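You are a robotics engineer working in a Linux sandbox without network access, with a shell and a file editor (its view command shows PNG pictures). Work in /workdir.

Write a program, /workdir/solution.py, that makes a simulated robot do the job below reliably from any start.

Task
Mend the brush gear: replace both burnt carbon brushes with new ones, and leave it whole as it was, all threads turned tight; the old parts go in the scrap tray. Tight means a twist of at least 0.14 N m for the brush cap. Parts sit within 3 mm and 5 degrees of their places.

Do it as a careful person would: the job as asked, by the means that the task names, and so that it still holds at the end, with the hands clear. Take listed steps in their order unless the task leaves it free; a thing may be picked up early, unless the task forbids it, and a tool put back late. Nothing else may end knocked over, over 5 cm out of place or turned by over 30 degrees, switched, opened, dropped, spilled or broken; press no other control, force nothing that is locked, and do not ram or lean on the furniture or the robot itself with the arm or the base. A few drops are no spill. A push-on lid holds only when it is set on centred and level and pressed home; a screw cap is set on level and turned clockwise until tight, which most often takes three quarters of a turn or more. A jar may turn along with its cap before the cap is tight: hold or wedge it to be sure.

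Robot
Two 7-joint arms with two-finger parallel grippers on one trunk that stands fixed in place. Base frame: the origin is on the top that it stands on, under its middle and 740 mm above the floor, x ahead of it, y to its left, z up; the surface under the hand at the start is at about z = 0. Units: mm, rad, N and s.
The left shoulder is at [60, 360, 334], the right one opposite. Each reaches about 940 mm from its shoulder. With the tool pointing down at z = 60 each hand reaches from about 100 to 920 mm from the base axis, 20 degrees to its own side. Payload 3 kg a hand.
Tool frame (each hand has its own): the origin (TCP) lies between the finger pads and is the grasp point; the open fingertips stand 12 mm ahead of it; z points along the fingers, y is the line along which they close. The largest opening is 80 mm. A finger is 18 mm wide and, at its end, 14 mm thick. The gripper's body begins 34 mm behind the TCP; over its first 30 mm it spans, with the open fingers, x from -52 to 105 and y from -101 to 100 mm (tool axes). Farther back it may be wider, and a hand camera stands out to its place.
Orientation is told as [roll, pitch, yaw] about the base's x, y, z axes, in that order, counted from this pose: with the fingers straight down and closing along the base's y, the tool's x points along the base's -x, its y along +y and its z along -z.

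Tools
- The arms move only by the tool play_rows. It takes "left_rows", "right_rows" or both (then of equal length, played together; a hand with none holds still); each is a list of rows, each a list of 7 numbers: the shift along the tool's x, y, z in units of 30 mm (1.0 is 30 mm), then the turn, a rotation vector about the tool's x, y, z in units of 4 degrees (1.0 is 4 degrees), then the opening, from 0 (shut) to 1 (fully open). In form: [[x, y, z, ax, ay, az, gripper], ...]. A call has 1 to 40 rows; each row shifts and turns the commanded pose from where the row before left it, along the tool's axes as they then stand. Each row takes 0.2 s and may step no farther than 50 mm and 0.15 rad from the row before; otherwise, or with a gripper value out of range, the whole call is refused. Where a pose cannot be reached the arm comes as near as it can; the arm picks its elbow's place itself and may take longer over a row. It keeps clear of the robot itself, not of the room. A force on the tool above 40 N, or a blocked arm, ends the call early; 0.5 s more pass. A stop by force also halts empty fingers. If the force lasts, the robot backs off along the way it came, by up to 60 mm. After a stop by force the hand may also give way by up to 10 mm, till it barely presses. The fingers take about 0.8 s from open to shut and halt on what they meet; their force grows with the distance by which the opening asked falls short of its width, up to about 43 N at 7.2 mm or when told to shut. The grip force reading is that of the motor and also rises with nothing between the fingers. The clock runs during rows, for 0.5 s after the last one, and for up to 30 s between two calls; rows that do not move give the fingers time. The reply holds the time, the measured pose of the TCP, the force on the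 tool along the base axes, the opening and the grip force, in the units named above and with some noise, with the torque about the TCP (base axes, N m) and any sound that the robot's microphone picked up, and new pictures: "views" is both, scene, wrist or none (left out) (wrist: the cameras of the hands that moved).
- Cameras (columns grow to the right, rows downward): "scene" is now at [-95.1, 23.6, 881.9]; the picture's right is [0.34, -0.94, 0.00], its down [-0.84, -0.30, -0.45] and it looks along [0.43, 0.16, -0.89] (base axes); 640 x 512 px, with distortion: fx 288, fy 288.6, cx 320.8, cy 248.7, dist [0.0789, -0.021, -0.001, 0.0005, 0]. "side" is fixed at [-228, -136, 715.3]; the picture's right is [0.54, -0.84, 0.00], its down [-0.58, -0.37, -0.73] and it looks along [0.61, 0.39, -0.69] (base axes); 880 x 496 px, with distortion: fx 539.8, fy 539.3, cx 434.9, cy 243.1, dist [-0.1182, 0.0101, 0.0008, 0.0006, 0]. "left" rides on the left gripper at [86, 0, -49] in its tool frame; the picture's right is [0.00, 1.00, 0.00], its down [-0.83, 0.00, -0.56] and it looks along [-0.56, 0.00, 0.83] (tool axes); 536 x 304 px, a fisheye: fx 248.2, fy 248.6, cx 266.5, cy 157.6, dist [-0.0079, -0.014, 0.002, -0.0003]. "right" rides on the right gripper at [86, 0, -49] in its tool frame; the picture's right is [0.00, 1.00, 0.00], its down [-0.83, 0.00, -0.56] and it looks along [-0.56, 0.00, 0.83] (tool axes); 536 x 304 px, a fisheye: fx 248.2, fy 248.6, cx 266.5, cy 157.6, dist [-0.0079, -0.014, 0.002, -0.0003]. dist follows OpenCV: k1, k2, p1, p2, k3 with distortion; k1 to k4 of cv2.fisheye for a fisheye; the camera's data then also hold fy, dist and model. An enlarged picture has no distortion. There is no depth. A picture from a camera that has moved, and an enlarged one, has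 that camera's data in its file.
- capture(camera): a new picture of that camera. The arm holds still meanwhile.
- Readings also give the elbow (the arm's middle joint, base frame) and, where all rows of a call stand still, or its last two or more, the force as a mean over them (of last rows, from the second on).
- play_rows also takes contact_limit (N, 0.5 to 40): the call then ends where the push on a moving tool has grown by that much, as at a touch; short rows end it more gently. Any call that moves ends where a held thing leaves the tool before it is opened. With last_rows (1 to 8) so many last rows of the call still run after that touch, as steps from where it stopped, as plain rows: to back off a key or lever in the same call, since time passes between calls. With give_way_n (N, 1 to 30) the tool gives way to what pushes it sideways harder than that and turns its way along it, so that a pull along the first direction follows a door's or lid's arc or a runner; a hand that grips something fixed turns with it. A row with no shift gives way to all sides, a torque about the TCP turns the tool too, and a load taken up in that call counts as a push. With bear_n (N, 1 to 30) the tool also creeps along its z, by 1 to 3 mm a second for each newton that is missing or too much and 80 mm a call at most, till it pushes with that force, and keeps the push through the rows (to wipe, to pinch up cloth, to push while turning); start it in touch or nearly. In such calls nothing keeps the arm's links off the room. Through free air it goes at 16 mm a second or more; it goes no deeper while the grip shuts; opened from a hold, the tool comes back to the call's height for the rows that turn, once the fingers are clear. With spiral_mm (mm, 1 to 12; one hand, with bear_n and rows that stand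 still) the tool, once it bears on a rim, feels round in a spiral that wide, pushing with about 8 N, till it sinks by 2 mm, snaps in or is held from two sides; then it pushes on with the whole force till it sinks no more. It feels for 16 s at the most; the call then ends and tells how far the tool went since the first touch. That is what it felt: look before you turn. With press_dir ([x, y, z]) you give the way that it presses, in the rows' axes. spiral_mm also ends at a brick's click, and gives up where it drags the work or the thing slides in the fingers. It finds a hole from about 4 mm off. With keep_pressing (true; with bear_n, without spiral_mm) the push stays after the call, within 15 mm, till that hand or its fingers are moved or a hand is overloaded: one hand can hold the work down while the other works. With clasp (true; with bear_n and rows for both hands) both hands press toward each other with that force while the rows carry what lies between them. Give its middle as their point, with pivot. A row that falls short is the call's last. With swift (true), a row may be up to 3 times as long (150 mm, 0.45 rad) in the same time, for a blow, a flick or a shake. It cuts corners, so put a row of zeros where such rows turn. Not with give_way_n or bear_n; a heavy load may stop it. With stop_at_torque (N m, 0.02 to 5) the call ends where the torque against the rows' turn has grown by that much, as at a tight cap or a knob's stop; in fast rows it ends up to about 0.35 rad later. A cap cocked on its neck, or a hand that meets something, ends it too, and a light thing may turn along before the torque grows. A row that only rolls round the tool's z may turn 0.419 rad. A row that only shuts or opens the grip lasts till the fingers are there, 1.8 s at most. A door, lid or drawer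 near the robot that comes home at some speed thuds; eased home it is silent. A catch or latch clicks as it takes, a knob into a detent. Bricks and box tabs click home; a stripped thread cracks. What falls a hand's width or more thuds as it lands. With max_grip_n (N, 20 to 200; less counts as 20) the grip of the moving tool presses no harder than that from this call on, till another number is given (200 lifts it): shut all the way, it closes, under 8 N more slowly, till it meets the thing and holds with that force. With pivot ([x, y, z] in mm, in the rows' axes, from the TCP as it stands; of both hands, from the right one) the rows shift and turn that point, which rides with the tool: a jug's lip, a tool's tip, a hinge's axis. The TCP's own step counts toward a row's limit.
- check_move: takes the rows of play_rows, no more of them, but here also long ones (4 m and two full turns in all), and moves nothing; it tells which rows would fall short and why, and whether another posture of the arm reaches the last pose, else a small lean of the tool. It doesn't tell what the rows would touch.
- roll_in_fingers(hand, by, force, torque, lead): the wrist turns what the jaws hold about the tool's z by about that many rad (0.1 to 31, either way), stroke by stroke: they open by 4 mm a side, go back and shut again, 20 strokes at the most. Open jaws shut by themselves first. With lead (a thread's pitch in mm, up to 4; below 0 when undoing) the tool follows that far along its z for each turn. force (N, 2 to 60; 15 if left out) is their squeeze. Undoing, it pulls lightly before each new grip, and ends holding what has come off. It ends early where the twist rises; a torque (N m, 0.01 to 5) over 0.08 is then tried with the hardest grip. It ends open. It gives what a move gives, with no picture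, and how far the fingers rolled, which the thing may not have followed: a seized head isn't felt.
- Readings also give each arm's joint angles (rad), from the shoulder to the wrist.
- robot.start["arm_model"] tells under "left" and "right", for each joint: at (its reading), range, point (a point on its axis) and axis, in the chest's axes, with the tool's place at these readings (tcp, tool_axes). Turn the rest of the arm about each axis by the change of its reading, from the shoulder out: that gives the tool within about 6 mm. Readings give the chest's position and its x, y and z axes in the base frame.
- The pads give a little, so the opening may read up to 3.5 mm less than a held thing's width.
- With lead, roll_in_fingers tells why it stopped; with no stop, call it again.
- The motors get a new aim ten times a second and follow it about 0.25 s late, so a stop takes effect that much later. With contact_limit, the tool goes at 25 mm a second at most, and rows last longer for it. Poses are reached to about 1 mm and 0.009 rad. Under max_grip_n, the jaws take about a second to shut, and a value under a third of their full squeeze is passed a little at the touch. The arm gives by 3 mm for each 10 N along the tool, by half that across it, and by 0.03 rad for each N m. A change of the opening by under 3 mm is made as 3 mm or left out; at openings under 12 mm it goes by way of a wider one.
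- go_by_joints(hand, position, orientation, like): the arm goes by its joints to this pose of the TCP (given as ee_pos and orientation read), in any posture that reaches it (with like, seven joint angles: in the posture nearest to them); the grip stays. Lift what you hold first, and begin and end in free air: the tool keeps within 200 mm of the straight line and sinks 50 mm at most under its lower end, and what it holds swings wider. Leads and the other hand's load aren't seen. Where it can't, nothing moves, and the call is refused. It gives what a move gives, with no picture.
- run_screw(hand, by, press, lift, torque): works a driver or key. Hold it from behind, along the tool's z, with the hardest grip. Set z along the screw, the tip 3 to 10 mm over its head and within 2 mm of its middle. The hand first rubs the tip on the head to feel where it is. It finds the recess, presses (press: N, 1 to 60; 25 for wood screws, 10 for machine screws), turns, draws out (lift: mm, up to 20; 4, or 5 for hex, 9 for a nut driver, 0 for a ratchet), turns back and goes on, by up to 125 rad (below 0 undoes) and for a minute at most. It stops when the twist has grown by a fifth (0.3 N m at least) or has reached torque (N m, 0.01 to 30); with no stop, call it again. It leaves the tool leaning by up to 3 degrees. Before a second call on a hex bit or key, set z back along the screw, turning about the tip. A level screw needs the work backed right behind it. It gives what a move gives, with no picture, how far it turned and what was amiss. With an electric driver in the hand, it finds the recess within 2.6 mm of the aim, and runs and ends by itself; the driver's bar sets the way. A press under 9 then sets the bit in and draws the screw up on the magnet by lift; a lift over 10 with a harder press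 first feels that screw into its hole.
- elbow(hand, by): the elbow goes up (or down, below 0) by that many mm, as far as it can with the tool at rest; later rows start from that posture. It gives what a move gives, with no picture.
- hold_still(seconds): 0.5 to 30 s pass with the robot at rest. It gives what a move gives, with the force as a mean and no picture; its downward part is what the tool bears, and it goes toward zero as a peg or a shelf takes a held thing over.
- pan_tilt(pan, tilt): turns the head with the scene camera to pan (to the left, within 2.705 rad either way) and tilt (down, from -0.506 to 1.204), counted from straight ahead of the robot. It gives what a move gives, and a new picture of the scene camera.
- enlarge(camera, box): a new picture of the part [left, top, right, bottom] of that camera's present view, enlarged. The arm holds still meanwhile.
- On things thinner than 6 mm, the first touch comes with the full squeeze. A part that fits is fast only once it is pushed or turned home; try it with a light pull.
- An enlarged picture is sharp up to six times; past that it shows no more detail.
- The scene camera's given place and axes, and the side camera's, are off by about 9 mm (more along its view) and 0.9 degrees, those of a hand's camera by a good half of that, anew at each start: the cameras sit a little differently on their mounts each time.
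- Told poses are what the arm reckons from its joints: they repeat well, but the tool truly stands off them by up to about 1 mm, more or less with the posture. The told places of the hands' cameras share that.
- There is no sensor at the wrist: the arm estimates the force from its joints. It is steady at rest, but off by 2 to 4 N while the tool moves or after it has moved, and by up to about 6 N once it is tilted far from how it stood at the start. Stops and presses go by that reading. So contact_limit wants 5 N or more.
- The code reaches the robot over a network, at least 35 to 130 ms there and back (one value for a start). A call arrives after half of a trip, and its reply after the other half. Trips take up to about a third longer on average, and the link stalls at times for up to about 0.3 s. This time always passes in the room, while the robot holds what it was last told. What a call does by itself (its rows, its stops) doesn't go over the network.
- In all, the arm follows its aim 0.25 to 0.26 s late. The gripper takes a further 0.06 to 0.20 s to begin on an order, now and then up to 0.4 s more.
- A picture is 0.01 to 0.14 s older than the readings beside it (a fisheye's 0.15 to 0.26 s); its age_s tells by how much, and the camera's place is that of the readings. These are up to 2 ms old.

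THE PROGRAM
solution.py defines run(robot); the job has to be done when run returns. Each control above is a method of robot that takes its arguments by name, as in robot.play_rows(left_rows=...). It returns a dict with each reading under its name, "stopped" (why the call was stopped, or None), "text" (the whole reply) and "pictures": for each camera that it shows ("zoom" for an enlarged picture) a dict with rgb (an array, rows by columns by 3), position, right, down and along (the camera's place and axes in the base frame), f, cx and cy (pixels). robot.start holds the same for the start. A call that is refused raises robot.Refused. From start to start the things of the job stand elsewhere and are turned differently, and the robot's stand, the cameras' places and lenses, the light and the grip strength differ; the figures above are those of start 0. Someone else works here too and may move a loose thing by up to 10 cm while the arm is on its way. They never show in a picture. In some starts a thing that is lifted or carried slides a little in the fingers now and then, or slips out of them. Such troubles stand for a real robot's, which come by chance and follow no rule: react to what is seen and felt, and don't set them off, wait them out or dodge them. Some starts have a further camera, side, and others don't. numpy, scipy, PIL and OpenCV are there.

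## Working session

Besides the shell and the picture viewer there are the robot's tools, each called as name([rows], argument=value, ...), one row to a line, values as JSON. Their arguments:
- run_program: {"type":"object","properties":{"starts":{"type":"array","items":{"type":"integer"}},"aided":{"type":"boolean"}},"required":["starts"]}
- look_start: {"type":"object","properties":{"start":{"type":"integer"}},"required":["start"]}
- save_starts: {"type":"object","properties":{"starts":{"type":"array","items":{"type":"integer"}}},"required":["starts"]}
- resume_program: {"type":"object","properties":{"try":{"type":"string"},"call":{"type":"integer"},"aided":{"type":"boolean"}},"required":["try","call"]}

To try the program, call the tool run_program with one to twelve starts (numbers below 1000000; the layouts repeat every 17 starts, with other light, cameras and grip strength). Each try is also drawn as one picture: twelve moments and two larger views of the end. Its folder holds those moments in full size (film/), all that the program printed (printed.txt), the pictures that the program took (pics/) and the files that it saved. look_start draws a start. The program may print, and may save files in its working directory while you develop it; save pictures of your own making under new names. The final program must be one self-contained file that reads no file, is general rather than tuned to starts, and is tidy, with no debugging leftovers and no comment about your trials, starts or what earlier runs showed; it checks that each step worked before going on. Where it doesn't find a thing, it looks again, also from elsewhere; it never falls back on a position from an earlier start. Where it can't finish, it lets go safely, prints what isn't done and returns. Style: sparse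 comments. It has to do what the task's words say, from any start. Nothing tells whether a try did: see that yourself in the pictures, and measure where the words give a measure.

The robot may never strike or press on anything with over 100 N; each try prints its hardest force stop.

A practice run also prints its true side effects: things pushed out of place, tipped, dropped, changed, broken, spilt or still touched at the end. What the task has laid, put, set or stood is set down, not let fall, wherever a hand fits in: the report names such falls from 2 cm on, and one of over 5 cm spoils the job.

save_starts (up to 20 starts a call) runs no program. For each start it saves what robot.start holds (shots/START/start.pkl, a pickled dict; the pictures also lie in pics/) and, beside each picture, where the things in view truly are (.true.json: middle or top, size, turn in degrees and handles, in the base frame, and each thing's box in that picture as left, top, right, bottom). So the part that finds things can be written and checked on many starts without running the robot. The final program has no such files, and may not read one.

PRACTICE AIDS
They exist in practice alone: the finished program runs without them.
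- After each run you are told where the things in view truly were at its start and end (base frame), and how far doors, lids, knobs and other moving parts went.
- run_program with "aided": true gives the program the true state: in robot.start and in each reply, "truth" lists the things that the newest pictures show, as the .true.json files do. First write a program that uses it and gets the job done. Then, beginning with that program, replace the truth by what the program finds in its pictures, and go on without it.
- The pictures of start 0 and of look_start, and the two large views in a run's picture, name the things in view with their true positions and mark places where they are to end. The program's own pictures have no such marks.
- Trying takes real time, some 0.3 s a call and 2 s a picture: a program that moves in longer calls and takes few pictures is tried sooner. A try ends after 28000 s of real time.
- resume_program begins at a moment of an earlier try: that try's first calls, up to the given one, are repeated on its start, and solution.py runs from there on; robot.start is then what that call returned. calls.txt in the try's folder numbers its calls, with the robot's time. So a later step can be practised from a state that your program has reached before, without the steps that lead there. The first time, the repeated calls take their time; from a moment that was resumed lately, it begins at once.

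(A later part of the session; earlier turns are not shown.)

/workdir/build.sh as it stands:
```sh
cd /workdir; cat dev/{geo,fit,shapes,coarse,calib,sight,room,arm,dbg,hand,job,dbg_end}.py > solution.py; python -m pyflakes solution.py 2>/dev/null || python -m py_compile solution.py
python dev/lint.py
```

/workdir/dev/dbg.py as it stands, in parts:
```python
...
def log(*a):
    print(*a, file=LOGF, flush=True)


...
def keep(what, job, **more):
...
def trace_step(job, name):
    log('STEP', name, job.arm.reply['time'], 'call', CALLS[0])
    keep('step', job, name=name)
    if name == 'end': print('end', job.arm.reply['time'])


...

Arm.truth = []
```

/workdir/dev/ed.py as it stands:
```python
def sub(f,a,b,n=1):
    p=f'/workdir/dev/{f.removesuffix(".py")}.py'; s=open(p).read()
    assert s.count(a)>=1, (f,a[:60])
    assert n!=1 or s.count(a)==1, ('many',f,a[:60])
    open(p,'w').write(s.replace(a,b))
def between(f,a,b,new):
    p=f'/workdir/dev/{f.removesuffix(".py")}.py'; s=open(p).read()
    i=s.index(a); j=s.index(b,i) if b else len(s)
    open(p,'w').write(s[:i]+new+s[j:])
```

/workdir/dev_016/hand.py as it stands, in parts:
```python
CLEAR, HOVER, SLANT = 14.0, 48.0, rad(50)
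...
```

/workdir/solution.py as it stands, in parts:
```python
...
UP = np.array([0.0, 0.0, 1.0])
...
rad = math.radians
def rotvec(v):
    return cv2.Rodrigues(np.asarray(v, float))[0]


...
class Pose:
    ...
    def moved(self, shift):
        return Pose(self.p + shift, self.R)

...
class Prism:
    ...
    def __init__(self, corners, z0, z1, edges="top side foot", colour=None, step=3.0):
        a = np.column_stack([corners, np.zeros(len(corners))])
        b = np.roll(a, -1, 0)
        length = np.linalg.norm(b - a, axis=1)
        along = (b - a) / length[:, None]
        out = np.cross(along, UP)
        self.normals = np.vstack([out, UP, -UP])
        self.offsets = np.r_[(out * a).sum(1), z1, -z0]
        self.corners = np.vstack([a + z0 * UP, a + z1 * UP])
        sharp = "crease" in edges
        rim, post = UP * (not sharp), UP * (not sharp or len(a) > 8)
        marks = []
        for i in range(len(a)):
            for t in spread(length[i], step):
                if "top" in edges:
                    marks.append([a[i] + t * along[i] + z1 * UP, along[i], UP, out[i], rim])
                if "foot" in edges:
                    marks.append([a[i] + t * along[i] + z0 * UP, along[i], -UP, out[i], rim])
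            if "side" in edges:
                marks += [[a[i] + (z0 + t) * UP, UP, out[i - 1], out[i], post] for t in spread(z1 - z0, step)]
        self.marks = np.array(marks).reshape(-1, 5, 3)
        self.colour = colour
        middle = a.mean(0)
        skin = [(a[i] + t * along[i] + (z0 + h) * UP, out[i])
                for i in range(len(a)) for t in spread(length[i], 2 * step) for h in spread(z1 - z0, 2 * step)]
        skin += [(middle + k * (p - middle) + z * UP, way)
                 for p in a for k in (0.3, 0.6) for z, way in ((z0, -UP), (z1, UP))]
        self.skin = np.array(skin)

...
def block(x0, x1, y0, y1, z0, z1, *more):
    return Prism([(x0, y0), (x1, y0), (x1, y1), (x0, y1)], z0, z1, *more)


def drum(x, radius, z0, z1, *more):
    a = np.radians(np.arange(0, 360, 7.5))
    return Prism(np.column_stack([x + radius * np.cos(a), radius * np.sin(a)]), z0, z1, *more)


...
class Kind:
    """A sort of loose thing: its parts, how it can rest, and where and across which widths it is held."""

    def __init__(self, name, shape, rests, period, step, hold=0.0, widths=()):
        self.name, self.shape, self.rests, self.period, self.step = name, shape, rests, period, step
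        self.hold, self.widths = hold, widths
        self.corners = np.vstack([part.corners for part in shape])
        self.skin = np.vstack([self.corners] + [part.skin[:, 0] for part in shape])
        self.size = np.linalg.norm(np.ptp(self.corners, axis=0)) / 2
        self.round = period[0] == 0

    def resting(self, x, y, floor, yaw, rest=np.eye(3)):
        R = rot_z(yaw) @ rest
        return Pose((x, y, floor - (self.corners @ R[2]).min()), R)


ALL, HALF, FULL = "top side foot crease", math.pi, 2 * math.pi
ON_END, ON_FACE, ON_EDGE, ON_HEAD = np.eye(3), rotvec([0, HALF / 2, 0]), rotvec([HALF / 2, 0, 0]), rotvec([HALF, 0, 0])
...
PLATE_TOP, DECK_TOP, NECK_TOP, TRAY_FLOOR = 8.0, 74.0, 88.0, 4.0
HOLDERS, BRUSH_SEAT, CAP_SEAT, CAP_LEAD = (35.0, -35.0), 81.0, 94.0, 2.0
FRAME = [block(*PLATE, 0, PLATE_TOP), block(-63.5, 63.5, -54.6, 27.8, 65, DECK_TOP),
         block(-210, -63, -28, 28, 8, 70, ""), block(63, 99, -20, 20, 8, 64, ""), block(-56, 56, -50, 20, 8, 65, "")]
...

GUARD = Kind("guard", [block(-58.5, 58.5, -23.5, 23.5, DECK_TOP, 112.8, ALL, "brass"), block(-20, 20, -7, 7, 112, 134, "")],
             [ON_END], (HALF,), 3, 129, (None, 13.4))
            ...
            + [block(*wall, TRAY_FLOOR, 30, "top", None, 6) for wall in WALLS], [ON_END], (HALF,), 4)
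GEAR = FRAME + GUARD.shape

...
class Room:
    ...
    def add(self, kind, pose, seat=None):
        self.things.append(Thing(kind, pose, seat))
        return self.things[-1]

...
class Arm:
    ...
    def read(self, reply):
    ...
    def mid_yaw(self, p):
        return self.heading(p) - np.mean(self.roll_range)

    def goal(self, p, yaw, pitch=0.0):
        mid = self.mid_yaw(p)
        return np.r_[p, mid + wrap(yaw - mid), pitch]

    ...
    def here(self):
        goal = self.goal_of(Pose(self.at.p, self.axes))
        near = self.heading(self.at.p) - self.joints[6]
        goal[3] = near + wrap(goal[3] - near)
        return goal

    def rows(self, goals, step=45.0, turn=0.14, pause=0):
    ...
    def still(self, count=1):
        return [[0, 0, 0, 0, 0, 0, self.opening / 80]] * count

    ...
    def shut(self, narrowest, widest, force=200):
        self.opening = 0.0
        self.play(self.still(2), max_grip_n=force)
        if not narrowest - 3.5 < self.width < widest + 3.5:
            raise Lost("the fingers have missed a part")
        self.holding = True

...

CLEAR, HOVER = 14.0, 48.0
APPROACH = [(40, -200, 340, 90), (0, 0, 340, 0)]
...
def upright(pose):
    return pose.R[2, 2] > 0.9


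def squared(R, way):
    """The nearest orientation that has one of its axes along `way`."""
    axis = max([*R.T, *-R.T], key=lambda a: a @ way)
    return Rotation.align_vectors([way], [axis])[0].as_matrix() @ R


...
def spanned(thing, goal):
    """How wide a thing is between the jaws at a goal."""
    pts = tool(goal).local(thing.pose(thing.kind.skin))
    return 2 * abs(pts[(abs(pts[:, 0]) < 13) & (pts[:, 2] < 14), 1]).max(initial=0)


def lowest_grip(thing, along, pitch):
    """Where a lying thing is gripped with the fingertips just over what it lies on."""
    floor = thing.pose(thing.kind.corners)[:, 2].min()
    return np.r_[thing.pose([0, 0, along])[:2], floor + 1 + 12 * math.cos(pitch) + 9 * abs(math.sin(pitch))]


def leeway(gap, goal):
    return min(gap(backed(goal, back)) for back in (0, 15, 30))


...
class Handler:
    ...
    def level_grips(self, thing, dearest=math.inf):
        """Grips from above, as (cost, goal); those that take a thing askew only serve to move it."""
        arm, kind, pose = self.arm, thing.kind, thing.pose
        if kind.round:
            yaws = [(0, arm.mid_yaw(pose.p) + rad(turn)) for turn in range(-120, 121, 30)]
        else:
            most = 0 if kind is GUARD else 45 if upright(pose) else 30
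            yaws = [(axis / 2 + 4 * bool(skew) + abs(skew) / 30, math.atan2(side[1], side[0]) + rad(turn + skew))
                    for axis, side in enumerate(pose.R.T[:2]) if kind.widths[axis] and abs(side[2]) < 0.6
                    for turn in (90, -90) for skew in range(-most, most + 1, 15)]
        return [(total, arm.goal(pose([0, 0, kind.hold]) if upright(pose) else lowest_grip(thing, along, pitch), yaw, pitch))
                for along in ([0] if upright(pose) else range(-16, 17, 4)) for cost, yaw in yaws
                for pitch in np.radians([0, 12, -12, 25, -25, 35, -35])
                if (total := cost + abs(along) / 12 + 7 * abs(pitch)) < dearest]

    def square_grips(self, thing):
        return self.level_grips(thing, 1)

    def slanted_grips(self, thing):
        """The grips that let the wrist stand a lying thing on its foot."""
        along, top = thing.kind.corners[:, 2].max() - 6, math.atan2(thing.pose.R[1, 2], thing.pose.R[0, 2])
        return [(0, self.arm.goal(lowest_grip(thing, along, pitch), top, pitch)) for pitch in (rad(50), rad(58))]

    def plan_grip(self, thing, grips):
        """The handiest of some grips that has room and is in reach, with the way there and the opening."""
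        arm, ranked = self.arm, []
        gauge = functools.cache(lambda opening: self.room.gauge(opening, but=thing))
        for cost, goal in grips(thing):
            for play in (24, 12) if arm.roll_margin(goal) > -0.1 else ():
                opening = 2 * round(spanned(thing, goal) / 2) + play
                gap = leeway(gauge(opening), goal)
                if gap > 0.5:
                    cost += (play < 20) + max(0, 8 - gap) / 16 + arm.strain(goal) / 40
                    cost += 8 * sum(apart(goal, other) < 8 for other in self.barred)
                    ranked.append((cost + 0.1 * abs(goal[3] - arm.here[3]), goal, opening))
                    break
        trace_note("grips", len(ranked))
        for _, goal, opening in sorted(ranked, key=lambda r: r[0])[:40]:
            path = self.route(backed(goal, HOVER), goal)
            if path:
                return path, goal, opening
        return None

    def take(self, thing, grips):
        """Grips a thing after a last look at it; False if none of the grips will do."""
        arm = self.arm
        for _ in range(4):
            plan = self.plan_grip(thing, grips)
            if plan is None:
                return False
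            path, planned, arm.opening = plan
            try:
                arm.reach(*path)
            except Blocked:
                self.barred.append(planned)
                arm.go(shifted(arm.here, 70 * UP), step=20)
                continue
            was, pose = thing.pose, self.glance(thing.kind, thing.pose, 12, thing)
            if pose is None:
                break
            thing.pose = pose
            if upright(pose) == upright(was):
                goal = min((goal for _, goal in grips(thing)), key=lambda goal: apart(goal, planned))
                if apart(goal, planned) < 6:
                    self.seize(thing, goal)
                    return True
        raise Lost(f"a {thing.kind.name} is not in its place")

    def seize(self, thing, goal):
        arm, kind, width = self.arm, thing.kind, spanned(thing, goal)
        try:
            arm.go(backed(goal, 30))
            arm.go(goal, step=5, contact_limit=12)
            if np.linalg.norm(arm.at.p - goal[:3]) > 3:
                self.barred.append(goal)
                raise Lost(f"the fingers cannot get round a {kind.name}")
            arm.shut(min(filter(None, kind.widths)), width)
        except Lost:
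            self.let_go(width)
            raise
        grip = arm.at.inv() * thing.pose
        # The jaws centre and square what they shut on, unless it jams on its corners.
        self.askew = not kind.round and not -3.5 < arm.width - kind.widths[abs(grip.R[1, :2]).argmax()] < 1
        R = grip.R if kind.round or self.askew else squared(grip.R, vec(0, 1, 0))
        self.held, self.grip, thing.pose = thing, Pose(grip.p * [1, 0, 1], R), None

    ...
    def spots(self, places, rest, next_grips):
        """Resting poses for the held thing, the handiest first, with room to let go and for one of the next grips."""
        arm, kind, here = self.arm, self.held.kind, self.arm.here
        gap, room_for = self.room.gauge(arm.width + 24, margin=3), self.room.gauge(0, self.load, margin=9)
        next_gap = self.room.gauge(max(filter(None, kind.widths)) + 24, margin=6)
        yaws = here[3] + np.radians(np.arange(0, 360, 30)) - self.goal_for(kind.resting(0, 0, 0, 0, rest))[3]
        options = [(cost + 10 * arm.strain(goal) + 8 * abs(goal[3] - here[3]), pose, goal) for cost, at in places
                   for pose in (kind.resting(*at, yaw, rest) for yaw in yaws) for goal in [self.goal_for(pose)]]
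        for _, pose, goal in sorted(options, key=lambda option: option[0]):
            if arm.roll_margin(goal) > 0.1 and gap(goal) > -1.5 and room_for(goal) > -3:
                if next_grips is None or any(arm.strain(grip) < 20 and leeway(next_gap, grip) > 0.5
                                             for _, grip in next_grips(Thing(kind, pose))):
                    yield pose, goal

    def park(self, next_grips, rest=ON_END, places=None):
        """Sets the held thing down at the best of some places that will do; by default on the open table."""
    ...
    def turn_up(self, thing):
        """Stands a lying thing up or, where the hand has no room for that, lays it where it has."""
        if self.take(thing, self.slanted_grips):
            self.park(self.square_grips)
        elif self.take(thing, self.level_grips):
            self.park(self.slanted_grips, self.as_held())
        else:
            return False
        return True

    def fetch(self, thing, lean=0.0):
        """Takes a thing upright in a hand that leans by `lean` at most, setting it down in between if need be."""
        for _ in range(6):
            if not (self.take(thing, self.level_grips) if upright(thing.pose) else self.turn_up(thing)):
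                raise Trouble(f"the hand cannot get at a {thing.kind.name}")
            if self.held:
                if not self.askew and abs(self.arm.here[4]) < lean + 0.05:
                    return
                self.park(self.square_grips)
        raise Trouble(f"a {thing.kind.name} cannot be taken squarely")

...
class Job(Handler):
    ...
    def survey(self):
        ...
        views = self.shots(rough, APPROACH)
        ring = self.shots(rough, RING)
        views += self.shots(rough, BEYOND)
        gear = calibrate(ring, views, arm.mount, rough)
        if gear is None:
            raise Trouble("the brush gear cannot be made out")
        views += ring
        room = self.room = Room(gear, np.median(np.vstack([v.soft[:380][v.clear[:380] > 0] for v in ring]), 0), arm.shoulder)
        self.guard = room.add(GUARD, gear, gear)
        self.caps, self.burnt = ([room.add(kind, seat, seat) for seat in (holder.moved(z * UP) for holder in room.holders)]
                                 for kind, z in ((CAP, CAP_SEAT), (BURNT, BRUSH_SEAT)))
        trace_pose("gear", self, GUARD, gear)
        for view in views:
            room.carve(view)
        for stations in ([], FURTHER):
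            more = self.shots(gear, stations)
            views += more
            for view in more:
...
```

```bash
cd /workdir/dev; python - <<'EOF'
from ed import *
between('shapes','GUARD = Kind(','WALLS =','''
def guard_at(z):
    return [block(-58.5, 58.5, -23.5, 23.5, z - 19.4, z + 19.4, ALL, "brass"), block(-20, 20, -7, 7, z + 18.6, z + 40.6, "", "brass")]


def brush_of(body, head):
    return [block(-6, 6, -10, 10, -23, 20.6, "top side foot", body), block(-6, 6, -10, 10, 20.6, 23, ALL, head, 2)]


GUARD = Kind("guard", guard_at(0), [ON_END, ON_EDGE], (HALF, FULL), 3, (40, 13.4), [36.6])
CAP = Kind("brush cap", [drum(0, 18.8, -14, 11.5, "top side foot", "dark"), drum(0, 17, 11.5, 14, "top crease"),
                         drum(0, 15, -14, -13, "foot crease")], [ON_END, ON_FACE, ON_HEAD], (0, FULL, 0), 2, (37, 37), [6, 0, -6])
NEW, BURNT = (Kind(name, brush_of(*colours), [ON_END, ON_FACE, ON_EDGE], (HALF, FULL, FULL), 1.5, (11.8, 19.8), [21, *range(-16, 17, 4)])
              for name, *colours in (("new brush", "dark", "brass"), ("burnt brush", "rust", "soot")))
''')
sub('shapes','GEAR = FRAME + GUARD.shape','GEAR = FRAME + guard_at(GUARD_SEAT)')
sub('shapes','HOLDERS, BRUSH_SEAT, CAP_SEAT, CAP_LEAD = (35.0, -35.0), 81.0, 94.0, 2.0','HOLDERS, BRUSH_SEAT, CAP_SEAT, GUARD_SEAT, CAP_LEAD = (35.0, -35.0), 81.0, 94.0, 93.4, 2.0')
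between('shapes','    """A sort of loose thing','        self.corners =','''    """A sort of loose thing: its parts, how it can rest, and across which widths and where along its z it is held."""

    def __init__(self, name, shape, rests, period, step, widths=(), holds=(0,)):
        self.name, self.shape, self.rests, self.period, self.step = name, shape, rests, period, step
        self.widths, self.holds, self.hold = widths, holds, holds[0]
''')
sub('shapes','        self.round = period[0] == 0\n','')
sub('job','''        self.guard = room.add(GUARD, gear, gear)
''','''        self.guard = room.add(GUARD, *[gear.moved(GUARD_SEAT * UP)] * 2)
''')
between('hand','def lowest_grip(','def leeway(','''def grip_point(thing, along, pitch):
    """Where a thing is gripped: on its axis, but with the fingertips clear of what it rests on."""
    at, floor = thing.pose([0, 0, along]), thing.pose(thing.kind.corners)[:, 2].min()
    return np.r_[at[:2], max(at[2], floor + 1 + 12 * math.cos(pitch) + 9 * abs(math.sin(pitch)))]


''')
sub('hand','''def squared(''','''def lying(pose):
    return abs(pose.R[2, 2]) < 0.7


def squared(''')
sub('hand','return pose.R[2, 2] > 0.9','return pose.R[2, 2] > 0.7')
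between('hand','''        if kind.round:
            yaws''','''    def square_grips''','''        if kind is CAP and not lying(pose):
            yaws = [(0, arm.mid_yaw(pose.p) + rad(turn)) for turn in range(-120, 121, 30)]
        else:
            most = 0 if kind in (GUARD, CAP) else 45 if upright(pose) else 30
            yaws = [(abs(axis - (kind is GUARD)) / 2 + 4 * bool(skew) + abs(skew) / 30, math.atan2(side[1], side[0]) + rad(turn + skew))
                    for axis, side in enumerate(pose.R.T[:2]) if abs(side[2]) < 0.72
                    for turn in (90, -90) for skew in range(-most, most + 1, 15)]
        return [(total, arm.goal(grip_point(thing, along, pitch), yaw, pitch))
                for along in (kind.holds if lying(pose) else [kind.hold]) for cost, yaw in yaws
                for pitch in np.radians([0, 12, -12, 25, -25, 35, -35])
                if (total := cost + lying(pose) * abs(along) / 12 + 7 * abs(pitch)) < dearest]

''')
between('hand','''        """The grips that let the wrist stand''','''    def plan_grip''','''        """The grips that let the wrist turn a thing a quarter toward upright."""
        pose = thing.pose
        yaws = [math.atan2(pose.R[1, 2], pose.R[0, 2])] if lying(pose) else np.radians(np.arange(0, 360, 30))
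        return [(0, self.arm.goal(grip_point(thing, thing.kind.hold, SLANT), yaw, SLANT)) for yaw in yaws]

''')
sub('hand','CLEAR, HOVER = 14.0, 48.0','CLEAR, HOVER, SLANT = 14.0, 48.0, rad(48)')
sub('hand','(abs(pts[:, 0]) < 13) & (pts[:, 2] < 14)','(abs(pts[:, 0]) < 11) & (pts[:, 2] < 12.5)')
sub('hand','''        self.askew = not kind.round and not''','''        self.askew = kind is not CAP and not''')
sub('hand','''grip.R if kind.round or self.askew else''','''grip.R if self.askew else''')
sub('hand','arm.shut(min(filter(None, kind.widths)), width)','arm.shut(min(kind.widths), width)')
sub('hand','max(filter(None, kind.widths)) + 24','max(kind.widths) + 24')
sub('hand','''            if upright(pose) == upright(was):''','''            if pose.R[2, 2] - was.R[2, 2] < 0.5 > was.R[2, 2] - pose.R[2, 2]:''')
sub('hand','''            if pose.R[2, 2] - was.R[2, 2] < 0.5 > was.R[2, 2] - pose.R[2, 2]:''','''            if abs(pose.R[2, 2] - was.R[2, 2]) < 0.5:''')
between('hand','''        """Stands a lying thing up or''','''        elif self.take(thing, self.level_grips)''','''        """Turns a thing a quarter toward upright or, where the hand has no room for that, lays it where it has."""
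        if self.take(thing, self.slanted_grips):
            # A cap is too low for the hand to lean the whole way; it settles by itself.
            short = rad(15) * (thing.kind is CAP)
            held, way = (self.arm.at * self.grip).R, self.arm.at.R[:, 1]
            rest = rotvec(short * way) @ squared(rotvec(-HALF / 2 * way) @ held, UP)
            self.park(self.square_grips if rest[2, 2] > 0.7 else self.slanted_grips, rest)
''')
sub('hand','''            if not (self.take(thing, self.level_grips) if upright''','''            if not (self.take(thing, self.level_grips) if upright''')
sub('hand','for _ in range(6):\n            if not (self.take','for _ in range(8):\n            if not (self.take')
sub('dbg','Arm.truth = []','''Arm.truth = []
STRESS = {}
_play = Arm.play
_rng = np.random.default_rng()


def _stress(self, rows, **options):
    job = STRESS.get('job')
    if job and self.holding and job.held and not options and len(rows) > 4 and abs(self.here[4]) < 0.1 and abs(rows[0][5]) < 3:
        key = (STRESS['step'], job.held.kind.name)
        if key not in STRESS and _rng.random() < STRESS['p'].get(key[1], 0):
            STRESS[key] = 1
            k = _rng.integers(1, len(rows))
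            _play(self, rows[:k])
            log('NOTE TEST DROP', key, self.at.p); print('test drop', key[0], self.at.p.round())
            self.read(self.robot.play_rows(right_rows=[[0] * 6 + [(self.width + 10) / 80]] * 2))
            return _play(self, self.still(2))
    return _play(self, rows, **options)


Arm.play = _stress
STRESS['p'] = {}''')
sub('dbg',"    keep('step', job, name=name)\n","    keep('step', job, name=name)\n    STRESS.update(job=job, step=name)\n")
EOF
cd ..; sed -i "s/^STRESS\['p'\] = .*/STRESS['p'] = {'brush cap': 0.7, 'guard': 0.5}/" dev/dbg.py; bash build.sh; grep -n "\.round\b" solution.py | grep -v "round(" 
```

```text
unused: ['TRUTH', 'VERBOSE']
```

run_program(starts=[31,46,0,4,10,11], aided=true)

```text
start 31: the program ran to its end; ended at 688 s after 419 calls; force stops 5, the hardest at 40 N; side effects: none; picture: runs/037_start31/film.png
truly, at the start (base frame, mm): new carbon brush middle [399.0, 200.0, 6.0], turned -172.0 degrees; new carbon brush middle [164.0, 131.0, 23.0], turned 95.0 degrees; brush guard middle [290.0, 64.0, 104.0], turned -135.0 degrees; scrap top [495.0, 240.0, 4.0], turned -128.0 degrees; leaflet middle [612.0, 7.0, 133.0], turned -143.0 degrees; yellow coil middle [523.0, 460.0, 12.0], turned -116.0 degrees; blue coil middle [590.0, 392.0, 12.0], turned -139.0 degrees; blue coil middle [590.0, 534.0, 12.0], turned -150.0 degrees; red coil middle [654.0, 463.0, 12.0], turned -155.0 degrees; hand nut middle [633.0, 315.0, 8.0], turned -135.0 degrees; scrap tray middle [495.0, 240.0, 15.0], turned -128.0 degrees; connection board middle [721.0, 368.0, 9.0], turned -135.0 degrees
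truly, at the end (base frame, mm): new carbon brush middle [315.0, 89.0, 81.0], turned 45.0 degrees; new carbon brush middle [265.0, 39.0, 81.0], turned 46.0 degrees; brush guard middle [290.0, 64.0, 104.0], turned -135.0 degrees; burnt carbon brush middle [481.0, 218.0, 27.0], turned -135.0 degrees; burnt carbon brush middle [513.0, 258.0, 27.0], turned -135.0 degrees; scrap top [495.0, 240.0, 4.0], turned -128.0 degrees; leaflet middle [612.0, 7.0, 133.0], turned -143.0 degrees; scrap tray middle [495.0, 240.0, 15.0], turned -128.0 degrees
LOST a part has slipped from the fingers
lost new brush [215.1 205.5  51.3] yaw-143.6 z[-11.  -7.  99.] 89.7
found new brush [193.4 199.8   6. ] yaw-159.9 z[-94. -34.   0.] 108.6
LOST a part has slipped from the fingers
lost guard [289.9  61.5 128.8] yaw44.6 z[  0.  -0. 100.] 185.6
found guard [289.5  62.3  95.4] yaw44.9 z[  0.   0. 100.] 198.1
test drop unscrewing cap 1 [314.  87. 122.]
LOST a part has slipped from the fingers
lost brush cap [311.7 123.4 132.7] yaw-29.6 z[ -0.  -0. 100.] 267.0
found brush cap [314.1  87.3 100. ] yaw44.9 z[  0.   0. 100.] 283.8
slid new brush 473.4
MISS new brush
end 688.3

start 46: the program ran to its end; ended at 284 s after 152 calls; force stops 1, the hardest at 40 N; side effects: none; picture: runs/037_start46/film.png
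truly, at the start (base frame, mm): new carbon brush middle [296.0, 248.0, 23.0], turned 165.0 degrees; new carbon brush middle [406.0, 158.0, 6.0], turned 85.0 degrees; brush guard middle [290.0, 64.0, 104.0], turned -135.0 degrees; scrap top [484.0, 214.0, 4.0], turned -146.0 degrees; leaflet middle [561.0, -9.0, 133.0], turned -127.0 degrees; yellow coil middle [523.0, 460.0, 12.0], turned -116.0 degrees; blue coil middle [590.0, 534.0, 12.0], turned -150.0 degrees; blue coil middle [590.0, 392.0, 12.0], turned -139.0 degrees; red coil middle [654.0, 463.0, 12.0], turned -155.0 degrees; hand nut middle [633.0, 315.0, 8.0], turned -135.0 degrees; scrap tray middle [484.0, 214.0, 15.0], turned -146.0 degrees; connection board middle [721.0, 368.0, 9.0], turned -135.0 degrees
truly, at the end (base frame, mm): new carbon brush middle [296.0, 248.0, 23.0], turned 165.0 degrees; new carbon brush middle [232.0, 221.0, 23.0], turned -131.0 degrees; brush cap middle [304.0, 328.0, 14.0], turned -135.0 degrees; brush cap middle [175.0, -349.0, 19.0], turned 165.0 degrees; brush guard middle [178.0, 129.0, 30.0], turned -105.0 degrees; burnt carbon brush middle [315.0, 88.0, 81.0], turned -135.0 degrees; burnt carbon brush middle [265.0, 39.0, 81.0], turned -135.0 degrees; scrap top [484.0, 214.0, 4.0], turned -146.0 degrees; leaflet middle [571.0, -19.0, 133.0], turned -124.0 degrees; scrap tray middle [484.0, 214.0, 15.0], turned -146.0 degrees
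test drop unscrewing cap 2 [279.  -8. 138.]
LOST a part has slipped from the fingers
lost brush cap [279.2  -7.7 131.6] yaw-67.3 z[ -0.  -0. 100.] 258.8
Stopped: the arm cannot get to where it is needed. Not done: unscrewing cap 2, scrapping burnt brush 1, scrapping burnt brush 2, fitting new brush 1, fitting new brush 2, screwing on cap 1, screwing on cap 2, putting the guard back, taking the hand away.

start 0: the program ran to its end; ended at 356 s after 227 calls; force stops 1, the hardest at 40 N; side effects: none; picture: runs/037_start0/film.png
truly, at the start (base frame, mm): new carbon brush middle [179.0, 134.0, 23.0], turned -106.0 degrees; new carbon brush middle [239.0, 246.0, 23.0], turned 113.0 degrees; brush guard middle [290.0, 64.0, 104.0], turned -135.0 degrees; scrap top [456.0, 192.0, 4.0], turned 151.0 degrees; leaflet middle [568.0, -24.0, 133.0], turned -127.0 degrees; yellow coil middle [523.0, 460.0, 12.0], turned -116.0 degrees; blue coil middle [590.0, 392.0, 12.0], turned -139.0 degrees; blue coil middle [590.0, 534.0, 12.0], turned -150.0 degrees; hand nut middle [633.0, 315.0, 8.0], turned -135.0 degrees; scrap tray middle [456.0, 192.0, 15.0], turned 151.0 degrees; red coil middle [654.0, 463.0, 12.0], turned -155.0 degrees; connection board middle [721.0, 368.0, 9.0], turned -135.0 degrees
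truly, at the end (base frame, mm): new carbon brush middle [315.0, 88.0, 81.0], turned -135.0 degrees; new carbon brush middle [265.0, 39.0, 81.0], turned -135.0 degrees; brush cap middle [303.0, 347.0, 14.0], turned -75.0 degrees; brush cap middle [288.0, 278.0, 14.0], turned -160.0 degrees; brush guard middle [213.0, 185.0, 30.0], turned 165.0 degrees; burnt carbon brush middle [480.0, 182.0, 27.0], turned -135.0 degrees; burnt carbon brush middle [438.0, 206.0, 27.0], turned -135.0 degrees; scrap top [456.0, 192.0, 4.0], turned 151.0 degrees; scrap tray middle [456.0, 192.0, 15.0], turned 151.0 degrees; yellow coil middle [523.0, 460.0, 12.0], turned -116.0 degrees; blue coil middle [590.0, 392.0, 12.0], turned -139.0 degrees; hand nut middle [633.0, 315.0, 8.0], turned -135.0 degrees; blue coil middle [590.0, 534.0, 12.0], turned -150.0 degrees; red coil middle [654.0, 463.0, 12.0], turned -155.0 degrees
test drop taking off the guard [290.  65. 159.]
LOST a part has slipped from the fingers
lost guard [290.2  64.6 122.4] yaw45.2 z[  0.  -0. 100.] 60.8
found guard [290.9  64.8  95.4] yaw45.2 z[  0.   0. 100.] 74.4
test drop unscrewing cap 1 [304. 327. 138.]
LOST a part has slipped from the fingers
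lost brush cap [304.4 328.7 132.2] yaw-29.8 z[  0.  -0. 100.] 146.6
found brush cap [337.7 321.1  14. ] yaw-2.5 z[  0.   0. 100.] 165.7
CLINGS
CLINGS
test drop screwing on cap 1 [305. 345.  40.]
Stopped: there is no way to where the hand is needed. Not done: screwing on cap 1, screwing on cap 2, putting the guard back, taking the hand away.

start 4: the program ran to its end; ended at 412 s after 312 calls; force stops 4, the hardest at 40 N; side effects: none; picture: runs/037_start4/film.png
truly, at the start (base frame, mm): new carbon brush middle [225.0, 216.0, 23.0], turned -112.0 degrees; new carbon brush middle [255.0, 184.0, 23.0], turned 30.0 degrees; brush guard middle [325.0, 99.0, 104.0], turned -135.0 degrees; scrap top [485.0, 221.0, 4.0], turned 169.0 degrees; leaflet middle [596.0, 25.0, 133.0], turned -140.0 degrees; scrap tray middle [485.0, 221.0, 15.0], turned 169.0 degrees; yellow coil middle [559.0, 495.0, 12.0], turned -116.0 degrees
truly, at the end (base frame, mm): new carbon brush middle [300.0, 74.0, 81.0], turned -135.0 degrees; new carbon brush middle [350.0, 123.0, 81.0], turned 45.0 degrees; brush cap middle [160.0, 236.0, 19.0], turned -35.0 degrees; brush cap middle [305.0, 329.0, 14.0], turned -154.0 degrees; brush guard middle [178.0, 149.0, 30.0], turned -164.0 degrees; burnt carbon brush middle [511.0, 215.0, 27.0], turned -135.0 degrees; burnt carbon brush middle [461.0, 225.0, 27.0], turned -135.0 degrees; scrap top [485.0, 221.0, 4.0], turned 169.0 degrees; scrap tray middle [485.0, 221.0, 15.0], turned 169.0 degrees; leaflet middle [596.0, 25.0, 133.0], turned -140.0 degrees
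test drop taking off the guard [178. 148. 178.]
LOST a part has slipped from the fingers
lost guard [177.5 147.7 141.8] yaw15.2 z[ -0.  -0. 100.] 62.5
found guard [176.2 149.4  19.4] yaw16.4 z[  0.   0. 100.] 76.0
test drop unscrewing cap 1 [286. 256. 137.]
LOST a part has slipped from the fingers
lost brush cap [286.5 256.8 131.8] yaw-90.9 z[  0.   0. 100.] 127.1
found brush cap [283.  246.7  14. ] yaw-2.4 z[  0.   0. 100.] 142.1
test drop unscrewing cap 2 [298.  75. 127.]
LOST a part has slipped from the fingers
lost brush cap [298.   75.1 120.5] yaw-29.1 z[  0.   0. 100.] 188.3
found brush cap [298.1  75.  100. ] yaw45.1 z[  0.   0. 100.] 205.5
test drop screwing on cap 1 [315. 186. 142.]
LOST a part has slipped from the fingers
lost brush cap [314.7 185.8 136.1] yaw72.0 z[ -0.  -0. 100.] 387.2
found brush cap [157.6 235.8  18.8] yaw-8.5 z[-58. -82.   0.] 402.0
Stopped: the hand cannot get at a brush cap. Not done: screwing on cap 1, screwing on cap 2, putting the guard back, taking the hand away.

start 10: the program ran to its end; ended at 348 s after 205 calls; force stops 0; side effects: none; picture: runs/037_start10/film.png
truly, at the start (base frame, mm): new carbon brush middle [215.0, 248.0, 23.0], turned 82.0 degrees; new carbon brush middle [275.0, 221.0, 23.0], turned -135.0 degrees; brush guard middle [290.0, 64.0, 104.0], turned -135.0 degrees; scrap top [459.0, 222.0, 4.0], turned -135.0 degrees; leaflet middle [531.0, 22.0, 133.0], turned -136.0 degrees; yellow coil middle [523.0, 460.0, 12.0], turned -116.0 degrees; scrap tray middle [459.0, 222.0, 15.0], turned -135.0 degrees; blue coil middle [590.0, 392.0, 12.0], turned -139.0 degrees; hand nut middle [633.0, 315.0, 8.0], turned -135.0 degrees; blue coil middle [590.0, 534.0, 12.0], turned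 -150.0 degrees; red coil middle [654.0, 463.0, 12.0], turned -155.0 degrees; connection board middle [721.0, 368.0, 9.0], turned -135.0 degrees
truly, at the end (base frame, mm): new carbon brush middle [265.0, 39.0, 81.0], turned 46.0 degrees; new carbon brush middle [315.0, 88.0, 81.0], turned -134.0 degrees; brush cap middle [357.0, 193.0, 19.0], turned -113.0 degrees; brush cap middle [259.0, 274.0, 14.0], turned 132.0 degrees; brush guard middle [177.0, 131.0, 30.0], turned -105.0 degrees; burnt carbon brush middle [442.0, 201.0, 27.0], turned -135.0 degrees; burnt carbon brush middle [479.0, 239.0, 27.0], turned -135.0 degrees; scrap top [459.0, 222.0, 4.0], turned -135.0 degrees; scrap tray middle [459.0, 222.0, 15.0], turned -135.0 degrees; leaflet middle [531.0, 22.0, 133.0], turned -136.0 degrees; yellow coil middle [523.0, 460.0, 12.0], turned -116.0 degrees; blue coil middle [590.0, 392.0, 12.0], turned -139.0 degrees
test drop screwing on cap 1 [304. 283. 142.]
LOST a part has slipped from the fingers
lost brush cap [304.9 282.6 135.9] yaw49.1 z[ -0.   0. 100.] 329.8
found brush cap [356.  193.5  18.8] yaw-86.3 z[-92.  39.   0.] 344.3
Stopped: the hand cannot get at a brush cap. Not done: screwing on cap 1, screwing on cap 2, putting the guard back, taking the hand away.

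start 11: the program ran to its end; ended at 568 s after 360 calls; force stops 3, the hardest at 40 N; side effects: br cap1 on the floor; picture: runs/037_start11/film.png
truly, at the start (base frame, mm): new carbon brush middle [232.0, 167.0, 23.0], turned 140.0 degrees; new carbon brush middle [460.0, 364.0, 23.0], turned -171.0 degrees; brush guard middle [290.0, 64.0, 104.0], turned -135.0 degrees; scrap top [492.0, 188.0, 4.0], turned -117.0 degrees; leaflet middle [561.0, -50.0, 133.0], turned -142.0 degrees; yellow coil middle [523.0, 460.0, 12.0], turned -116.0 degrees; blue coil middle [590.0, 392.0, 12.0], turned -139.0 degrees; scrap tray middle [492.0, 188.0, 15.0], turned -117.0 degrees; blue coil middle [590.0, 534.0, 12.0], turned -150.0 degrees; hand nut middle [633.0, 315.0, 8.0], turned -135.0 degrees; red coil middle [654.0, 463.0, 12.0], turned -155.0 degrees
truly, at the end (base frame, mm): new carbon brush middle [265.0, 39.0, 81.0], turned 45.0 degrees; new carbon brush middle [315.0, 88.0, 81.0], turned -135.0 degrees; brush cap middle [315.0, 88.0, 94.0], turned 59.0 degrees; brush guard middle [178.0, 147.0, 30.0], turned -105.0 degrees; burnt carbon brush middle [482.0, 165.0, 27.0], turned -134.0 degrees; burnt carbon brush middle [505.0, 210.0, 27.0], turned -134.0 degrees; scrap top [492.0, 188.0, 4.0], turned -117.0 degrees; leaflet middle [561.0, -50.0, 133.0], turned -142.0 degrees; scrap tray middle [492.0, 188.0, 15.0], turned -117.0 degrees
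test drop taking off the guard [289.  65. 159.]
LOST a part has slipped from the fingers
lost guard [288.9  65.2 122.4] yaw45.5 z[  0.   0. 100.] 59.4
found guard [288.7  65.   93.4] yaw45.5 z[  0.   0. 100.] 72.0
test drop unscrewing cap 1 [313.  90. 132.]
LOST a part has slipped from the fingers
lost brush cap [312.7  89.7 125.3] yaw-29.6 z[ -0.  -0. 100.] 138.7
found brush cap [312.7  89.5 100. ] yaw45.5 z[  0.   0. 100.] 155.7
test drop unscrewing cap 2 [303. 328. 138.]
LOST a part has slipped from the fingers
lost brush cap [304.  328.  132.4] yaw-26.9 z[  0.   0. 100.] 253.0
found brush cap [302.9 328.3  14. ] yaw-2.1 z[  0.   0. 100.] 263.5
LOST the fingers cannot get round a new brush
lost new brush [228.9 169.1  23. ] yaw140.6 z[  0.   0. 100.] 345.8
found new brush [230.3 168.6  23. ] yaw140.5 z[  0.   0. 100.] 360.8
LOST a part has slipped from the fingers
lost brush cap [303.7 328.3 136.3] yaw-34.5 z[ -1.  -0. 100.] 486.6
found brush cap [306.2 297.1  14. ] yaw0.6 z[  0.   0. 100.] 496.8
test drop screwing on cap 2 [284. 160. 234.]
LOST a part has slipped from the fingers
lost brush cap [284.1 160.7 234.5] yaw17.8 z[-64. -21.  74.] 516.6
found brush cap [-73.8 -19.1  18.8] yaw14.4 z[-21. -98.   0.] 561.5
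Stopped: the hand cannot get at a brush cap. Not done: screwing on cap 2, putting the guard back, taking the hand away.
```

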